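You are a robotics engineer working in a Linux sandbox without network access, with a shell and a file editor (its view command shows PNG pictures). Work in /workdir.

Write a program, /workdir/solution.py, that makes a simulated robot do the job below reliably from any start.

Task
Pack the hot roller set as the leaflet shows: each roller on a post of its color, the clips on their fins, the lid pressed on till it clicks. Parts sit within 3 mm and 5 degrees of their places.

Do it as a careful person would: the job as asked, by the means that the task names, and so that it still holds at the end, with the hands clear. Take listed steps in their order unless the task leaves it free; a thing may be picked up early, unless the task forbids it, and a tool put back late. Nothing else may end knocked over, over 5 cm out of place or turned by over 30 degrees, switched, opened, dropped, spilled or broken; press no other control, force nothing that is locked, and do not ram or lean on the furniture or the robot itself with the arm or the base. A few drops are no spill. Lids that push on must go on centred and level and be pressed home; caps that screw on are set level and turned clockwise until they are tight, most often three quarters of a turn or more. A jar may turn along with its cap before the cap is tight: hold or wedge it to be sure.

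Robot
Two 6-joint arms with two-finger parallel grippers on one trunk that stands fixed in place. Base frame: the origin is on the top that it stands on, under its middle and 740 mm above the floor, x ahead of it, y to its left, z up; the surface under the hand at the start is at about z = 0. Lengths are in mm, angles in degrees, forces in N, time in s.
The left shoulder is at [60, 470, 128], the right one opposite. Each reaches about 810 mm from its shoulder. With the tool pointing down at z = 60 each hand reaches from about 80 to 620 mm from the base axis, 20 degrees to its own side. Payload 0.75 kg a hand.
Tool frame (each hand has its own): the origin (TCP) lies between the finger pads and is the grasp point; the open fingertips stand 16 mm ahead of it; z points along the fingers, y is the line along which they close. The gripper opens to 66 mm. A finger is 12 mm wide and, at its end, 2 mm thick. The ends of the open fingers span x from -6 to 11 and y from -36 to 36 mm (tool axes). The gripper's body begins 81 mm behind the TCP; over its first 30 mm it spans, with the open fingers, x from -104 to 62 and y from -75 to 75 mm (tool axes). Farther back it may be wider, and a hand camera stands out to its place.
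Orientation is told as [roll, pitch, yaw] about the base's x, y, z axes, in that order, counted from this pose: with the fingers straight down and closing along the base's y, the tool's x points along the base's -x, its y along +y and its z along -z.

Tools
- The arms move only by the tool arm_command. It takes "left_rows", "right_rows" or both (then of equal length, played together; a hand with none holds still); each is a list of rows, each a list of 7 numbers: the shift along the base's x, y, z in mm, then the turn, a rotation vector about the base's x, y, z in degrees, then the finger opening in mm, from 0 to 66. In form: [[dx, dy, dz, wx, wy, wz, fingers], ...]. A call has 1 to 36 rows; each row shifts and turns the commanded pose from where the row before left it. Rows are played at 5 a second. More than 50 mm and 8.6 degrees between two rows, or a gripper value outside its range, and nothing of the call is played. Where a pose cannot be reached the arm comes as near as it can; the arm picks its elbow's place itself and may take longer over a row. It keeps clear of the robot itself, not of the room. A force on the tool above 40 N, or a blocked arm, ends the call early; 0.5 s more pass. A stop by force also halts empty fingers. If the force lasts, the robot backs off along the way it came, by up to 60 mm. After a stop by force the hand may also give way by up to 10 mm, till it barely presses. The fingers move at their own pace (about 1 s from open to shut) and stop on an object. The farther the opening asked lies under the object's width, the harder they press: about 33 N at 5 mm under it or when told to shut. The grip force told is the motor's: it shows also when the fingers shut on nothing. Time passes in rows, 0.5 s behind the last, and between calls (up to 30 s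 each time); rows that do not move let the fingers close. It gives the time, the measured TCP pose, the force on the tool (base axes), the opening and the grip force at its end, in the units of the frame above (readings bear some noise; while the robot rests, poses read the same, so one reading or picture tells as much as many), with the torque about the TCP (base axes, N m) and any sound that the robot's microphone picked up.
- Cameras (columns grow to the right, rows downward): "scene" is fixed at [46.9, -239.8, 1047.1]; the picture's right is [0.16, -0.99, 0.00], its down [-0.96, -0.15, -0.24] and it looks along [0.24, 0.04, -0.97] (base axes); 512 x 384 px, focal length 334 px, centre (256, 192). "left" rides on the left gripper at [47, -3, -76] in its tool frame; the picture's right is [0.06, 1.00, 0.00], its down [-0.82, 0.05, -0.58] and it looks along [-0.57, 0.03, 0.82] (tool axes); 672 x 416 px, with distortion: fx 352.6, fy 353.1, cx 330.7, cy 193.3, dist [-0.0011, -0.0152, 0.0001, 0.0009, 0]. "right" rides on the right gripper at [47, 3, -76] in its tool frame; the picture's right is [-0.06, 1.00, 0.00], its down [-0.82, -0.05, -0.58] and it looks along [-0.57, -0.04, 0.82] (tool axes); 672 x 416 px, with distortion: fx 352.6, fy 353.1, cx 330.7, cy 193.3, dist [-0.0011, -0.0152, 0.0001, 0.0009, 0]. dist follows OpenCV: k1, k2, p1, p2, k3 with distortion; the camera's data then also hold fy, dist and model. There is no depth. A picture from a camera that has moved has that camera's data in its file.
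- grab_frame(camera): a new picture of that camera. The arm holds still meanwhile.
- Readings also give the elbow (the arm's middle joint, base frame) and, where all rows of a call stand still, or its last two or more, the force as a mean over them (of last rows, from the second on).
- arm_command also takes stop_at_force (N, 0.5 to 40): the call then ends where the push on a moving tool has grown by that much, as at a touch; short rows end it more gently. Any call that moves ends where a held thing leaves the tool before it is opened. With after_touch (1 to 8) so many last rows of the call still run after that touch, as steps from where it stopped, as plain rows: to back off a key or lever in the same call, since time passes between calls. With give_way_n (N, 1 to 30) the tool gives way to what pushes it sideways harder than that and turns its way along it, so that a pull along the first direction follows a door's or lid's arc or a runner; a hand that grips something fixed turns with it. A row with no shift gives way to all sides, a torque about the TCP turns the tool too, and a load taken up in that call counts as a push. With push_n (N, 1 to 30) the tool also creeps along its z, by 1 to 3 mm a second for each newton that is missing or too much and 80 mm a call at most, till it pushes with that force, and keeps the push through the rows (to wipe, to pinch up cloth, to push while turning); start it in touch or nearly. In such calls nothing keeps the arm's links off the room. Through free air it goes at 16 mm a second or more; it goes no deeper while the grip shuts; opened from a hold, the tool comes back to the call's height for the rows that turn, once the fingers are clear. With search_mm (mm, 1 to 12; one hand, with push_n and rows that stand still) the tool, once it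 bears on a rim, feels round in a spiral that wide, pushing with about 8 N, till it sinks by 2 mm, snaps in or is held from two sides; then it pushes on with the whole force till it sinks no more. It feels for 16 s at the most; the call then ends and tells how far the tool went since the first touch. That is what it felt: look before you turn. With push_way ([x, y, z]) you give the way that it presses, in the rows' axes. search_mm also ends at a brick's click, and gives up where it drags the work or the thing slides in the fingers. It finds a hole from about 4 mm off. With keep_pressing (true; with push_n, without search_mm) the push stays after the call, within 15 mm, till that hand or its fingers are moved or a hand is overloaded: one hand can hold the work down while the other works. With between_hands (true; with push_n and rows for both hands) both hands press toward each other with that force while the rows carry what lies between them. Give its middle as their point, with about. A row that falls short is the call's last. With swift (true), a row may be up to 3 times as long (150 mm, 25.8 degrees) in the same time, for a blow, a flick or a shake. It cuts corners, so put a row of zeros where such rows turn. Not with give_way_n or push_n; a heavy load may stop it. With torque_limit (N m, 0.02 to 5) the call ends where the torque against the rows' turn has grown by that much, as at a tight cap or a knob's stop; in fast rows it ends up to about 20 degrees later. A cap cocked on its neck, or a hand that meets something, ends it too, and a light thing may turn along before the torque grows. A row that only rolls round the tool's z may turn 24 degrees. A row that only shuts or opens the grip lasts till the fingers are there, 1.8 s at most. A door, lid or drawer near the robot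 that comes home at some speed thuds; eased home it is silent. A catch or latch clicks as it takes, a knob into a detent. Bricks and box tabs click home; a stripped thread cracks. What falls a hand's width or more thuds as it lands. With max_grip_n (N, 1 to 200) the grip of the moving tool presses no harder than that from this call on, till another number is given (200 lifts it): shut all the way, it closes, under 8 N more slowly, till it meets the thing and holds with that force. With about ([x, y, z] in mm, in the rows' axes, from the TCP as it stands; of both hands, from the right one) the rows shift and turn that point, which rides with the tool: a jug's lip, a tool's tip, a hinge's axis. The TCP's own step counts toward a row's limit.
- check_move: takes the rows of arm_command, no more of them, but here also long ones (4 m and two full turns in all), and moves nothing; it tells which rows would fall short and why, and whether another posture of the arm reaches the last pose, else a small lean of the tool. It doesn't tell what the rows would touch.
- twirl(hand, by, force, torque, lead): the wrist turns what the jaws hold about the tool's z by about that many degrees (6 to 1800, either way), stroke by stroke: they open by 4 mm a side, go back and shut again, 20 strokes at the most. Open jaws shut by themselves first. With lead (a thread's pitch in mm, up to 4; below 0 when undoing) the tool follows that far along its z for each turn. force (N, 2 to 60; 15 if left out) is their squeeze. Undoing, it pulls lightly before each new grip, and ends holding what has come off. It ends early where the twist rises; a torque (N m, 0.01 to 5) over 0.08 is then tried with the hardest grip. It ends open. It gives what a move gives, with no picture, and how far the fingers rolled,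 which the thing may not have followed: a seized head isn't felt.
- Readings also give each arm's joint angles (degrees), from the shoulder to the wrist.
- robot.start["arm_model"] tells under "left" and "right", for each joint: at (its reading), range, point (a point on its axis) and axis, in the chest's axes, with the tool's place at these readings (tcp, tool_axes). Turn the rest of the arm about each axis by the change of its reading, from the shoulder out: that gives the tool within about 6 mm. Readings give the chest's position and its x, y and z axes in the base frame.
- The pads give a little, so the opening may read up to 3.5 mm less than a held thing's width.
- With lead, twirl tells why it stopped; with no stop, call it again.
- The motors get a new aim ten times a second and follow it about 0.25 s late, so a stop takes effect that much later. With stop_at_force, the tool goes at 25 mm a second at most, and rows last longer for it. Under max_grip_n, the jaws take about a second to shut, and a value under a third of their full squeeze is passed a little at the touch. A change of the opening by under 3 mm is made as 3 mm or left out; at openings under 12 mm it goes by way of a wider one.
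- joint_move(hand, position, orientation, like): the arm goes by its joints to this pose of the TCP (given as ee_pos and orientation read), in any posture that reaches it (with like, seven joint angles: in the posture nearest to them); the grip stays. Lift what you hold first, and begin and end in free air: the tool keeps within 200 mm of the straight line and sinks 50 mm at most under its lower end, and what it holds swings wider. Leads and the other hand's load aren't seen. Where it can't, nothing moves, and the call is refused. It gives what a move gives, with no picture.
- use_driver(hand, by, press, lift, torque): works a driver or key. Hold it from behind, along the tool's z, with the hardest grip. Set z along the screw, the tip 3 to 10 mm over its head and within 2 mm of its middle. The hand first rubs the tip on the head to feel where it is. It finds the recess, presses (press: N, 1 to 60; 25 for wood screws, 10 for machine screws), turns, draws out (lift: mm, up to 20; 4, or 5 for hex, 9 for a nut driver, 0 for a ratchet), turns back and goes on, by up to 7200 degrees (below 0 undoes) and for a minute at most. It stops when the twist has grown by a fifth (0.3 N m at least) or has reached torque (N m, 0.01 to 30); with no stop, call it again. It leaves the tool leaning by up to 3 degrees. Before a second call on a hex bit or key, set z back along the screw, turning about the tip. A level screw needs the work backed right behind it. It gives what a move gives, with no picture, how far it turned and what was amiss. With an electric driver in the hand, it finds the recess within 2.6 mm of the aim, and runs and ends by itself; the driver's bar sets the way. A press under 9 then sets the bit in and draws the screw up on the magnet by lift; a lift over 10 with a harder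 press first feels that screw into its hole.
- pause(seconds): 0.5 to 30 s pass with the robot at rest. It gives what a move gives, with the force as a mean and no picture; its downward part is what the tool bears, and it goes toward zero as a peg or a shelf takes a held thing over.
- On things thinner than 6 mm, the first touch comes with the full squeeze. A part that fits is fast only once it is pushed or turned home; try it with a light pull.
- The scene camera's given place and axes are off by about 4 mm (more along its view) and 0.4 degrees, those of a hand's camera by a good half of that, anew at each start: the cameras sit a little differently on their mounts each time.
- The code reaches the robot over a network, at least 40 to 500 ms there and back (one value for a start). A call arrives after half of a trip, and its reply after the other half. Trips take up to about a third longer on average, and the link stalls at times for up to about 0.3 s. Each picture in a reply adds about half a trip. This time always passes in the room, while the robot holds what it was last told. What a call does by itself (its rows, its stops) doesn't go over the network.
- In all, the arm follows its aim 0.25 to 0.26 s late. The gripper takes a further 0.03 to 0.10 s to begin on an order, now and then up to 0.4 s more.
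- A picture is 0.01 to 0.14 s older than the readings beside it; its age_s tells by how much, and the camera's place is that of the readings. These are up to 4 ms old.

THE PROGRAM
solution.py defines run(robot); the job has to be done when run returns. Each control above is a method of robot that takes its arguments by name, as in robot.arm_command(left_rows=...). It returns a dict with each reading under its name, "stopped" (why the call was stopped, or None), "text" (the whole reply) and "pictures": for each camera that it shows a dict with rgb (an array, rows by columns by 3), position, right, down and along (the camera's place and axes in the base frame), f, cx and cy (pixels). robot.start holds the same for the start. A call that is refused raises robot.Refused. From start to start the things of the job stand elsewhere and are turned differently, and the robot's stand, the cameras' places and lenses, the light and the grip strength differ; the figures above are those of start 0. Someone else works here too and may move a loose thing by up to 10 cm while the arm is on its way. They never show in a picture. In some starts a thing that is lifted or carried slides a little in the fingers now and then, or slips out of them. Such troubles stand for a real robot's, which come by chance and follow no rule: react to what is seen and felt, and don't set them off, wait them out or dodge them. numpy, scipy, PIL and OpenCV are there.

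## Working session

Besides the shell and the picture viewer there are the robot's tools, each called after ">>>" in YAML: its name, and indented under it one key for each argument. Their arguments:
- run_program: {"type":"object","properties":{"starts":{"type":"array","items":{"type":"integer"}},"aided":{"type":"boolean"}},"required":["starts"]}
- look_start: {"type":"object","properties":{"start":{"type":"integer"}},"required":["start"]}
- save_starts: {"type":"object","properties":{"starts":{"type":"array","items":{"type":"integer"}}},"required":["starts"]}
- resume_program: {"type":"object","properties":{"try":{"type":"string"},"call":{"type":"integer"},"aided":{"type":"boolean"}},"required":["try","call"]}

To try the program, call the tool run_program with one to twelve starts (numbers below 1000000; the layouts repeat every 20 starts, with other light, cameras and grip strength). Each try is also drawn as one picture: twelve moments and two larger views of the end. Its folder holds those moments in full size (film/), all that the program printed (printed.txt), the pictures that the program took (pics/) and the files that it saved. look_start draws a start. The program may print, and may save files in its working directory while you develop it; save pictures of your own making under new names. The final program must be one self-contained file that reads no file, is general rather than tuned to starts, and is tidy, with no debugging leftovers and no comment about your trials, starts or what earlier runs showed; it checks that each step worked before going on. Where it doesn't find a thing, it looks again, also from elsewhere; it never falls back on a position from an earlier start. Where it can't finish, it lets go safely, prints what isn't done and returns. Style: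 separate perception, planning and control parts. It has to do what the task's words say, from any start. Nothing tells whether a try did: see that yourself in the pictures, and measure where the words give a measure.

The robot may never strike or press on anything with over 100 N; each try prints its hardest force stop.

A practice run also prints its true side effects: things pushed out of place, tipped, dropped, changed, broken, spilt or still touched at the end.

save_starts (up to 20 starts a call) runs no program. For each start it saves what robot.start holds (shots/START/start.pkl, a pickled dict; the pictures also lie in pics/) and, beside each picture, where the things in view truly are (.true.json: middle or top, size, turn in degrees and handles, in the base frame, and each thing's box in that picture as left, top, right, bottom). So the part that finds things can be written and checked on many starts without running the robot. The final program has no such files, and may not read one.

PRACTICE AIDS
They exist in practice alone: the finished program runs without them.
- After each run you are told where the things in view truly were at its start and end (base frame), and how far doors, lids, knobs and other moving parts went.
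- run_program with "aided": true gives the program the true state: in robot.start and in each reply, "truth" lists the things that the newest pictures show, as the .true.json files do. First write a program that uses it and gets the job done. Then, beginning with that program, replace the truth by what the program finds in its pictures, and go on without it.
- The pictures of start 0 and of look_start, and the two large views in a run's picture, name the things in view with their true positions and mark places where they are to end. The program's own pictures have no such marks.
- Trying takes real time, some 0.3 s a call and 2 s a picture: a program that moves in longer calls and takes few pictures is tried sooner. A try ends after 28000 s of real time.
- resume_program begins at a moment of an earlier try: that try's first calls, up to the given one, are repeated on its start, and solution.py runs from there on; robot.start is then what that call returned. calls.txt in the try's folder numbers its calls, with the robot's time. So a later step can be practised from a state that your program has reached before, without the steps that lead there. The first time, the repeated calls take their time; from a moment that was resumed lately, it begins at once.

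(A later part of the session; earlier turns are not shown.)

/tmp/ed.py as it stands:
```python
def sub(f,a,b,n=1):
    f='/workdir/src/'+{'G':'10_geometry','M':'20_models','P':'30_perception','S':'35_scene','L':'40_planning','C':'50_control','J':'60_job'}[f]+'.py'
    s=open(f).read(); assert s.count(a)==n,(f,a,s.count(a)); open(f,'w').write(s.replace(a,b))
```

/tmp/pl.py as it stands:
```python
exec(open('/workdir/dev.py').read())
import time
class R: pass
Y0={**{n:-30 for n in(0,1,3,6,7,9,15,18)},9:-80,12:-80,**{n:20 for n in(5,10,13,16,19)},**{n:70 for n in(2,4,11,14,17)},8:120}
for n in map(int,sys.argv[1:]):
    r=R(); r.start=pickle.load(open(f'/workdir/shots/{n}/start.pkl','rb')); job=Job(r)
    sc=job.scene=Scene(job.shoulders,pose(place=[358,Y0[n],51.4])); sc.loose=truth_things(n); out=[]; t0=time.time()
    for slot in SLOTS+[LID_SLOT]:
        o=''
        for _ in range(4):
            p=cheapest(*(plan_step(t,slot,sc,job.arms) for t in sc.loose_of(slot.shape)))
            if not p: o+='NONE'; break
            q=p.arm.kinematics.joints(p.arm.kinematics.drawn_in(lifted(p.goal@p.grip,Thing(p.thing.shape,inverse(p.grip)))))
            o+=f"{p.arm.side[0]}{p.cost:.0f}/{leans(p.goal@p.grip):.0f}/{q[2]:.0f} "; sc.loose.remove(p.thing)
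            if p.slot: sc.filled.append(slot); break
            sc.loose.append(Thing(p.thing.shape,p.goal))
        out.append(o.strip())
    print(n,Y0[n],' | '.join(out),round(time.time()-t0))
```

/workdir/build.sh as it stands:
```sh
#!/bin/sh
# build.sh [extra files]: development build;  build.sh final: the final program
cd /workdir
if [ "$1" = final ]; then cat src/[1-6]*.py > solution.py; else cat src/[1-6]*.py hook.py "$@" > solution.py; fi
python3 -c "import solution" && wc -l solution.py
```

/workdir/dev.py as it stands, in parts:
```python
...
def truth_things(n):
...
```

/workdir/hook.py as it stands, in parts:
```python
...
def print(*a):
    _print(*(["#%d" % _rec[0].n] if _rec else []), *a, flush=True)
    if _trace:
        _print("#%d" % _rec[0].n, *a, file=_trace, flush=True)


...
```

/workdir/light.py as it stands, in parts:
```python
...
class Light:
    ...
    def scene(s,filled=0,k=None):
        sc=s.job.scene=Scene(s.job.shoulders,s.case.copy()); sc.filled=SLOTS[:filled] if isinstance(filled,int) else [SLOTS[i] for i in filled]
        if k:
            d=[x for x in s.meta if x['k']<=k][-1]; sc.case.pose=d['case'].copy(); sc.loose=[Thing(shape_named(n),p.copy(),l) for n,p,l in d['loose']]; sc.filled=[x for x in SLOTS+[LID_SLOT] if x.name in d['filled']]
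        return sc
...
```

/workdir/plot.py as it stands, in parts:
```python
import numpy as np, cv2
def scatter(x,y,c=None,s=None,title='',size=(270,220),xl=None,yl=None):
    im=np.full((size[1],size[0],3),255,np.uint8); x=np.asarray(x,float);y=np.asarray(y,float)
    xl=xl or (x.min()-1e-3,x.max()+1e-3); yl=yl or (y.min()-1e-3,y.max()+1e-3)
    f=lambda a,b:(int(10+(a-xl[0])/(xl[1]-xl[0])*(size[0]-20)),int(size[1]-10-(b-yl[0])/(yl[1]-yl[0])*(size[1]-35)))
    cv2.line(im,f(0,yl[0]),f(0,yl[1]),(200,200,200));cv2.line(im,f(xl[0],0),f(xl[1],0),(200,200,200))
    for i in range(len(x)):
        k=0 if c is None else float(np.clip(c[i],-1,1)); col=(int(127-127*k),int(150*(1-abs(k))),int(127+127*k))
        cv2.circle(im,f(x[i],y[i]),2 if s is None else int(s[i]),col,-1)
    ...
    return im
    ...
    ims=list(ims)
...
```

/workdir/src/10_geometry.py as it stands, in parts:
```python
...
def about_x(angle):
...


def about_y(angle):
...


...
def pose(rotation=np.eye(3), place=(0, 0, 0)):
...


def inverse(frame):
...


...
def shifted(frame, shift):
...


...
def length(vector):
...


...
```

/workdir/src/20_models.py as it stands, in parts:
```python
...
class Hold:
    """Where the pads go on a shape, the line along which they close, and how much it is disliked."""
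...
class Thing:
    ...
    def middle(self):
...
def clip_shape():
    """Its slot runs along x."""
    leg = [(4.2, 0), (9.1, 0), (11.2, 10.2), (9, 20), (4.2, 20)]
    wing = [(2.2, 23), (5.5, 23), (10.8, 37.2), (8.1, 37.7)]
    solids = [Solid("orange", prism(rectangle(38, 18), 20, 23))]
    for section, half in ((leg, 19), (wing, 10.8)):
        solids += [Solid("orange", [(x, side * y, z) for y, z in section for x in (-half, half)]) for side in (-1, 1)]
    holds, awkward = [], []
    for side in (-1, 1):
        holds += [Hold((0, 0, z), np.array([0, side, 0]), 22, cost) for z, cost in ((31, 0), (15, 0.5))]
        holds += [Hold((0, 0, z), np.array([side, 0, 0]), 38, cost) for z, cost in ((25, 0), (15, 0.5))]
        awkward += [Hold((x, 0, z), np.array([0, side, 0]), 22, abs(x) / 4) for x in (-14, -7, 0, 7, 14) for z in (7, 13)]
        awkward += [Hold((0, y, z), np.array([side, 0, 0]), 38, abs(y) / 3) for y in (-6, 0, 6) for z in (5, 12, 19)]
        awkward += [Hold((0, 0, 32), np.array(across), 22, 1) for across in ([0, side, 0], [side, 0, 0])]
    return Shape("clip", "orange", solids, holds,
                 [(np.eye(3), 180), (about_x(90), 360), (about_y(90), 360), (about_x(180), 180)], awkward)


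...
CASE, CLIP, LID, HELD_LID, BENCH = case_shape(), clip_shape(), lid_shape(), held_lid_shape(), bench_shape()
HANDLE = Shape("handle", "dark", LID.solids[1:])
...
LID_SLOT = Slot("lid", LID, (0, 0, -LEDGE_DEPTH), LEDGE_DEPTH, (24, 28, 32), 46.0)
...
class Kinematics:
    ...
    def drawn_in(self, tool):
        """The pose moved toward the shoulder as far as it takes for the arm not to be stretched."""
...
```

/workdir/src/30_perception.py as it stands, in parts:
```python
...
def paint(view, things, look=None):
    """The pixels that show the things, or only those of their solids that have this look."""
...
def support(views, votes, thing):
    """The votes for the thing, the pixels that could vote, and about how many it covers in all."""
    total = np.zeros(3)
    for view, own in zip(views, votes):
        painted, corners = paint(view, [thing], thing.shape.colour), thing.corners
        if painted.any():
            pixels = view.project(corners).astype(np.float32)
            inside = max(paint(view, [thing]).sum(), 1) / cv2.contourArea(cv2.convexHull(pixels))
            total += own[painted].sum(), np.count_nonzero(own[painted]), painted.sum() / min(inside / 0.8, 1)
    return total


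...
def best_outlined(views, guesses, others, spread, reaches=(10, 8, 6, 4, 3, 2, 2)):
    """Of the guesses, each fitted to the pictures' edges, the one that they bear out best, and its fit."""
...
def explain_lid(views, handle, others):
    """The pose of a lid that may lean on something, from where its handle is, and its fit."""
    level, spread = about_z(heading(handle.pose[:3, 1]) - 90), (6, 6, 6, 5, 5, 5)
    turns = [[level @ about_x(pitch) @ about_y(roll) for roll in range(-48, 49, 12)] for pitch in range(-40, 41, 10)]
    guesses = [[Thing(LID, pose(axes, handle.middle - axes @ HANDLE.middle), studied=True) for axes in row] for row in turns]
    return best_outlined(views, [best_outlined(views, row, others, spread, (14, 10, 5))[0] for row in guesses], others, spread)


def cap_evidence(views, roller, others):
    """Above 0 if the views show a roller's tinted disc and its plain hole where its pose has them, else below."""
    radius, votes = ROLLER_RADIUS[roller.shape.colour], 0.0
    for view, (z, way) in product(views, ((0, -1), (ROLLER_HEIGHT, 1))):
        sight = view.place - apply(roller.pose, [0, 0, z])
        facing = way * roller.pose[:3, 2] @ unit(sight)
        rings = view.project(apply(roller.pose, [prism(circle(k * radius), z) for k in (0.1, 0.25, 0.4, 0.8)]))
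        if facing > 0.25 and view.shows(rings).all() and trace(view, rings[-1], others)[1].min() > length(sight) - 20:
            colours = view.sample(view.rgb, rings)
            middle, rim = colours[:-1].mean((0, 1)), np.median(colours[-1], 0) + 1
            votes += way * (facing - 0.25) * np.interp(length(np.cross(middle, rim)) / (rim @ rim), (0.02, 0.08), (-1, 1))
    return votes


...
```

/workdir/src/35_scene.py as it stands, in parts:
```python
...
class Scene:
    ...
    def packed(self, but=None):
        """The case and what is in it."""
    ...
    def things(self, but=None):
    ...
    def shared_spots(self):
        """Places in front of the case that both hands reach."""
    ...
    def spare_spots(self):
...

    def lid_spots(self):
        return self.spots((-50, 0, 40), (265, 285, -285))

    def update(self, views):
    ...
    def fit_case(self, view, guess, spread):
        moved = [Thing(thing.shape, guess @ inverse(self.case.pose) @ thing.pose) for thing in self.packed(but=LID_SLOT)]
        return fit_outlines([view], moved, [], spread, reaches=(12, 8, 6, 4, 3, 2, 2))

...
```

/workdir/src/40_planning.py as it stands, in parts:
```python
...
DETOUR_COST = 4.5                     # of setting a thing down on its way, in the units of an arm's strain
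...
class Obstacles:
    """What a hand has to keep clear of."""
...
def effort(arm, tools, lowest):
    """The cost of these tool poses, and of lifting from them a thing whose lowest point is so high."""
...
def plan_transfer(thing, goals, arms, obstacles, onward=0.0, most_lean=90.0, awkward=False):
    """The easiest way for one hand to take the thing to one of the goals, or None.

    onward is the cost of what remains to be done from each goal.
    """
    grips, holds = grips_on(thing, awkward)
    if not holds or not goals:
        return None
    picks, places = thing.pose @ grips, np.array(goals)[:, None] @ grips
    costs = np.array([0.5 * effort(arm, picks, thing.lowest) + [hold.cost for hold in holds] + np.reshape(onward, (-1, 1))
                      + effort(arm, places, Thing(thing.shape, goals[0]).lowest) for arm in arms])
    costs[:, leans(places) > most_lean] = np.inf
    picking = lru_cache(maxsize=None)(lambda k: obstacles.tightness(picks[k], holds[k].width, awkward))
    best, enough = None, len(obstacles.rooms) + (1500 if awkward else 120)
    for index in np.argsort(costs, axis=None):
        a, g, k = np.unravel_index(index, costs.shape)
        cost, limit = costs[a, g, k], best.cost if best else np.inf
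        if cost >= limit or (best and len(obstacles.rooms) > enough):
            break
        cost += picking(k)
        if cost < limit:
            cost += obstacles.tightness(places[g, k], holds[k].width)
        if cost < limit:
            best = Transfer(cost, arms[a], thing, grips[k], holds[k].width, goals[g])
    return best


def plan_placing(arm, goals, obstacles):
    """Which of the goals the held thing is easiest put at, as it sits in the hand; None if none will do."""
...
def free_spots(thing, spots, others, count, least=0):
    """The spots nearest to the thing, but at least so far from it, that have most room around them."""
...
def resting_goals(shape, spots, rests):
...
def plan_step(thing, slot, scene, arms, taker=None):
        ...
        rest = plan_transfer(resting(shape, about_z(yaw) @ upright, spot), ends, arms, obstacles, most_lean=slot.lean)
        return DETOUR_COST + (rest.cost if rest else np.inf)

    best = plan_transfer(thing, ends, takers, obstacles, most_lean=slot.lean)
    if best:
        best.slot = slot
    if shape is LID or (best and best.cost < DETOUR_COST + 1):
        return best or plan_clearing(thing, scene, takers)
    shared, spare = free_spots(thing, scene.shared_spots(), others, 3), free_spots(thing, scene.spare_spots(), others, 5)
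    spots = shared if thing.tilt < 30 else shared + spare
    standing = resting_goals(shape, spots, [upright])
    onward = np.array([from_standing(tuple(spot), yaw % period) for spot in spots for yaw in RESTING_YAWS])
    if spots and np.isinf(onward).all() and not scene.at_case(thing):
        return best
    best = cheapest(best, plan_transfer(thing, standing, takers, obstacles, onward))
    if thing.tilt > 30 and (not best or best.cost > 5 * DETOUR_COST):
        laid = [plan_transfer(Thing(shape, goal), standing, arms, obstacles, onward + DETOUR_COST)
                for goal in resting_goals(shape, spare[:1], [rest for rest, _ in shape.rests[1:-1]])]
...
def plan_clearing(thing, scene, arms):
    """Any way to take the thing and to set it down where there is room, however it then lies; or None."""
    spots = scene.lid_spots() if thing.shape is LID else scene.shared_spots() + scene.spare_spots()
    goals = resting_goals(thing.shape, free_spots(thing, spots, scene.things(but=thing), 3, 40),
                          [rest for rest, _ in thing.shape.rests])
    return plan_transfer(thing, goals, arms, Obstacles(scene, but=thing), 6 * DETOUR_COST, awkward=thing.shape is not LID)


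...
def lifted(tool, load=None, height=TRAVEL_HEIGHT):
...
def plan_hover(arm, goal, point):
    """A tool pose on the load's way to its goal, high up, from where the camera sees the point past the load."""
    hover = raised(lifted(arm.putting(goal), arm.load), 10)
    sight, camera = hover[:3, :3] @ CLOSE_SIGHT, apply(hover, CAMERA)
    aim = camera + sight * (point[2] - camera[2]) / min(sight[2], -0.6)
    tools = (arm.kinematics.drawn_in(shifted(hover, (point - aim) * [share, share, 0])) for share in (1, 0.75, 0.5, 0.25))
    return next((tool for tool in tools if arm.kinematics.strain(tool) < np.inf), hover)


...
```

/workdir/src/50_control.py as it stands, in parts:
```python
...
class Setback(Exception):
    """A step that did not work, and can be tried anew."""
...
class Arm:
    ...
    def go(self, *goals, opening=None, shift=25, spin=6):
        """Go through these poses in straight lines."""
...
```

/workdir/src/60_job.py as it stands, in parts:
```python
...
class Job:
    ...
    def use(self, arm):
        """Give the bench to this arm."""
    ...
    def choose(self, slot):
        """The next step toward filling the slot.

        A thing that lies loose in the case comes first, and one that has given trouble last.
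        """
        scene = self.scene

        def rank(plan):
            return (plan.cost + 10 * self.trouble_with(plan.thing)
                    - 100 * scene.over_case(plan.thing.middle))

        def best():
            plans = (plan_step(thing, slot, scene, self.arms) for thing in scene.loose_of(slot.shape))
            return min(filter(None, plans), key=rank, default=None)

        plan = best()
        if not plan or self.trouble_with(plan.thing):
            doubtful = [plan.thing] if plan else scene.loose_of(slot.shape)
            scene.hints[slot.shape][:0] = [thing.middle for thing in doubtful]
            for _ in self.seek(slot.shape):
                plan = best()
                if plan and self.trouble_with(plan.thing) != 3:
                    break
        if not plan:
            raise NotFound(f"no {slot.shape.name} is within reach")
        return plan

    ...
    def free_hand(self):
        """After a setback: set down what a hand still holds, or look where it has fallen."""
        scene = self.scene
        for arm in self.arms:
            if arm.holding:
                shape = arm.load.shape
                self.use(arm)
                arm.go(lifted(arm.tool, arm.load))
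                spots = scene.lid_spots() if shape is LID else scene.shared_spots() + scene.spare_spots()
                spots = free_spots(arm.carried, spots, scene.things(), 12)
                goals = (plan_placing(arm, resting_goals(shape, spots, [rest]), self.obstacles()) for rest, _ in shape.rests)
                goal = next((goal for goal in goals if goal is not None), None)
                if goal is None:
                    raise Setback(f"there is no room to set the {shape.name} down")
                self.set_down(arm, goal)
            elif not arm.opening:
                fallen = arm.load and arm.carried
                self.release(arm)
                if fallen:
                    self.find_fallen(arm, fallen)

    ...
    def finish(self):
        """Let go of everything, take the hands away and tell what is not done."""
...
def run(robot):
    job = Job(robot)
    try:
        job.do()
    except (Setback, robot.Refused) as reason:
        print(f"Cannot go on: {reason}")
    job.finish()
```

```bash
cd /workdir && cat > /tmp/e2.py <<'EOF'
exec(open('/tmp/ed.py').read())
sub('M','''        awkward += [Hold((x, 0, z), np.array([0, side, 0]), 22, abs(x) / 4) for x in (-14, -7, 0, 7, 14) for z in (7, 13)]
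''','''        awkward += [Hold((x, 0, z), np.array([0, side, 0]), 22, abs(x) / 4) for x in range(-14, 15, 7) for z in (7, 13)]
''')
sub('P','''    for view, own in zip(views, votes):
        rows, columns = np.nonzero((own < 0) & paint(view, [Thing(shape, pose(2 * np.eye(3), place - 2 * shape.middle))]))
''','''    enlarged = Thing(shape, pose(2 * np.eye(3), place - 2 * shape.middle))
    for view, own in zip(views, votes):
        rows, columns = np.nonzero((own < 0) & paint(view, [enlarged]))
''')
sub('P','''    turns = [[level @ about_x(pitch) @ about_y(roll) for roll in range(-48, 49, 12)] for pitch in range(-40, 41, 10)]
    guesses = [[Thing(LID, pose(axes, handle.middle - axes @ HANDLE.middle), studied=True) for axes in row] for row in turns]
    return best_outlined(views, [best_outlined(views, row, others, spread, (14, 10, 5))[0] for row in guesses], others, spread)
''','''
    def best_rolled(pitch):
        turns = [level @ about_x(pitch) @ about_y(roll) for roll in range(-48, 49, 12)]
        guesses = [Thing(LID, pose(axes, handle.middle - axes @ HANDLE.middle), studied=True) for axes in turns]
        return best_outlined(views, guesses, others, spread, (14, 10, 5))[0]

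    return best_outlined(views, [best_rolled(pitch) for pitch in range(-40, 41, 10)], others, spread)
''')
sub('P','''            votes += way * (facing - 0.25) * np.interp(length(np.cross(middle, rim)) / (rim @ rim), (0.02, 0.08), (-1, 1))
''','''            tint = length(np.cross(middle, rim)) / (rim @ rim)
            votes += way * (facing - 0.25) * np.interp(tint, (0.02, 0.08), (-1, 1))
''')
sub('S','''        moved = [Thing(thing.shape, guess @ inverse(self.case.pose) @ thing.pose) for thing in self.packed(but=LID_SLOT)]
''','''        motion = guess @ inverse(self.case.pose)
        moved = [Thing(thing.shape, motion @ thing.pose) for thing in self.packed(but=LID_SLOT)]
''')
sub('L','''    costs = np.array([0.5 * effort(arm, picks, thing.lowest) + [hold.cost for hold in holds] + np.reshape(onward, (-1, 1))
                      + effort(arm, places, Thing(thing.shape, goals[0]).lowest) for arm in arms])
''','''    costs = np.array([0.5 * effort(arm, picks, thing.lowest) + effort(arm, places, Thing(thing.shape, goals[0]).lowest)
                      + [hold.cost for hold in holds] + np.reshape(onward, (-1, 1)) for arm in arms])
''')
sub('L','''    shared, spare = free_spots(thing, scene.shared_spots(), others, 3), free_spots(thing, scene.spare_spots(), others, 5)
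''','''    shared = free_spots(thing, scene.shared_spots(), others, 3)
    spare = free_spots(thing, scene.spare_spots(), others, 5)
''')
sub('L','''    spots = scene.lid_spots() if thing.shape is LID else scene.shared_spots() + scene.spare_spots()
    goals = resting_goals(thing.shape, free_spots(thing, spots, scene.things(but=thing), 3, 40),
                          [rest for rest, _ in thing.shape.rests])
    return plan_transfer(thing, goals, arms, Obstacles(scene, but=thing), 6 * DETOUR_COST, awkward=thing.shape is not LID)
''','''    shape = thing.shape
    spots = free_spots(thing, scene.spots_for(shape), scene.things(but=thing), 3, 40)
    goals = resting_goals(shape, spots, [rest for rest, _ in shape.rests])
    return plan_transfer(thing, goals, arms, Obstacles(scene, but=thing), 6 * DETOUR_COST, awkward=shape is not LID)


def plan_setting_down(arm, scene):
    """A pose in which the held thing can be left on the bench, upright if it can be; or None."""
    shape, obstacles = arm.load.shape, Obstacles(scene)
    spots = free_spots(arm.carried, scene.spots_for(shape), scene.things(), 12)
    goals = (plan_placing(arm, resting_goals(shape, spots, [rest]), obstacles) for rest, _ in shape.rests)
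    return next((goal for goal in goals if goal is not None), None)
''')
sub('S','''    def lid_spots(self):
        return self.spots((-50, 0, 40), (265, 285, -285))
''','''    def spots_for(self, shape):
        """All the places where such a thing may be set down."""
        return self.spots((-50, 0, 40), (265, 285, -285)) if shape is LID else self.shared_spots() + self.spare_spots()
''')
sub('L','''    tools = (arm.kinematics.drawn_in(shifted(hover, (point - aim) * [share, share, 0])) for share in (1, 0.75, 0.5, 0.25))
''','''    shift = (point - aim) * [1, 1, 0]
    tools = (arm.kinematics.drawn_in(shifted(hover, share * shift)) for share in (1, 0.75, 0.5, 0.25))
''')
sub('J','''        scene = self.scene
        for arm in self.arms:
            if arm.holding:
                shape = arm.load.shape
                self.use(arm)
                arm.go(lifted(arm.tool, arm.load))
                spots = scene.lid_spots() if shape is LID else scene.shared_spots() + scene.spare_spots()
                spots = free_spots(arm.carried, spots, scene.things(), 12)
                goals = (plan_placing(arm, resting_goals(shape, spots, [rest]), self.obstacles()) for rest, _ in shape.rests)
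                goal = next((goal for goal in goals if goal is not None), None)
                if goal is None:
                    raise Setback(f"there is no room to set the {shape.name} down")
''','''        for arm in self.arms:
            if arm.holding:
                self.use(arm)
                arm.go(lifted(arm.tool, arm.load))
                goal = plan_setting_down(arm, self.scene)
                if goal is None:
                    raise Setback(f"there is no room to set the {arm.load.shape.name} down")
''')
sub('J','''    except (Setback, robot.Refused) as reason:
        print(f"Cannot go on: {reason}")
    job.finish()
''','''    except (Setback, robot.Refused) as reason:
        print(f"Cannot go on: {reason}")
    finally:
        job.finish()
''')
EOF
python3 /tmp/e2.py && ./build.sh final && python3 /tmp/unused.py && grep -n lid_spots -r src dev*.py hook.py light.py; ./build.sh; python3 /tmp/pl.py 0 8 12 15 18
```

```text
2154 solution.py
unused def run
print 2108 print(f"{slot.name}: {setback}")
print 2126 print(f"On a last look, {setback}")
print 2142 print(reason)
print 2144 print("Not in place: " + ", ".join(slot.name for slot in missing) if missing else "The set is packed and shut.")
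print 2152 print(f"Cannot go on: {reason}")
2250 solution.py
0 -30 r4/35/49 | r2/30/55 | r2/20/52 | r3/30/52 | r2/25/58 | r2/20/63 | r3/25/52 | r2/20/57 | r7/25/55 | r2/0/55 | r3/10/53 | r2/5/62 | l6/40/52 7
8 120 l4/35/97 | r6/20/58 l1/5/57 | l10/35/74 | l6/35/104 | r7/20/58 l2/0/64 | r10/25/56 l2/5/58 | r7/20/58 l1/0/81 | r7/20/58 l2/5/69 | r6/35/43 | l3/15/52 | l6/25/52 | NONE | l1/10/56 26
12 -80 r2/30/57 | r1/20/54 | r1/15/58 | r2/25/60 | r2/20/65 | r2/5/56 | r2/15/53 | r2/10/59 | r2/0/60 | r2/5/64 | r2/0/57 | r2/5/74 | l10/45/42 5
15 -30 r5/35/49 | r2/30/55 | r5/35/71 | r3/30/52 | r2/25/58 | r2/20/63 | r3/25/52 | r2/20/57 | r5/15/63 | r2/0/55 | r3/10/53 | r2/5/62 | l6/40/52 5
18 -30 r4/35/49 | r2/30/55 | r2/25/59 | r3/30/52 | r2/25/58 | r2/20/63 | r3/25/52 | r2/20/57 | r2/15/63 | r2/0/55 | r3/10/53 | r2/0/65 | l6/40/51 4
```

```bash
cd /workdir && cat > /tmp/t2.py <<'EOF'
exec(open('/workdir/dev.py').read())
for n in (8,):
    print([(t.shape.name,t.middle.round().tolist(),round(t.tilt)) for t in truth_things(n)])
EOF
python3 /tmp/t2.py; ls runs | grep -E 'start(8|108|128|148|168|188)$'
```

```text
[('teal roller', [493.0, 8.0, 41.0], 0), ('teal roller', [368.0, -213.0, 42.0], 0), ('teal roller', [367.0, -67.0, 41.0], 0), ('purple roller', [463.0, -109.0, 41.0], 0), ('purple roller', [363.0, -123.0, 41.0], 0), ('purple roller', [308.0, -119.0, 41.0], 0), ('pink roller', [479.0, -167.0, 42.0], 0), ('pink roller', [487.0, -113.0, 42.0], 0), ('pink roller', [433.0, -206.0, 42.0], 0), ('clip', [111.0, -36.0, 19.0], 0), ('clip', [236.0, -36.0, 28.0], 0), ('lid', [323.0, 415.0, 59.0], 0)]
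009_start108
012_start128
018_start148
019_start168
020_start188
```

```bash
cd /workdir && rm -rf old/src_021 && cp -r src old/src_021 && ./build.sh
```

```text
2250 solution.py
```

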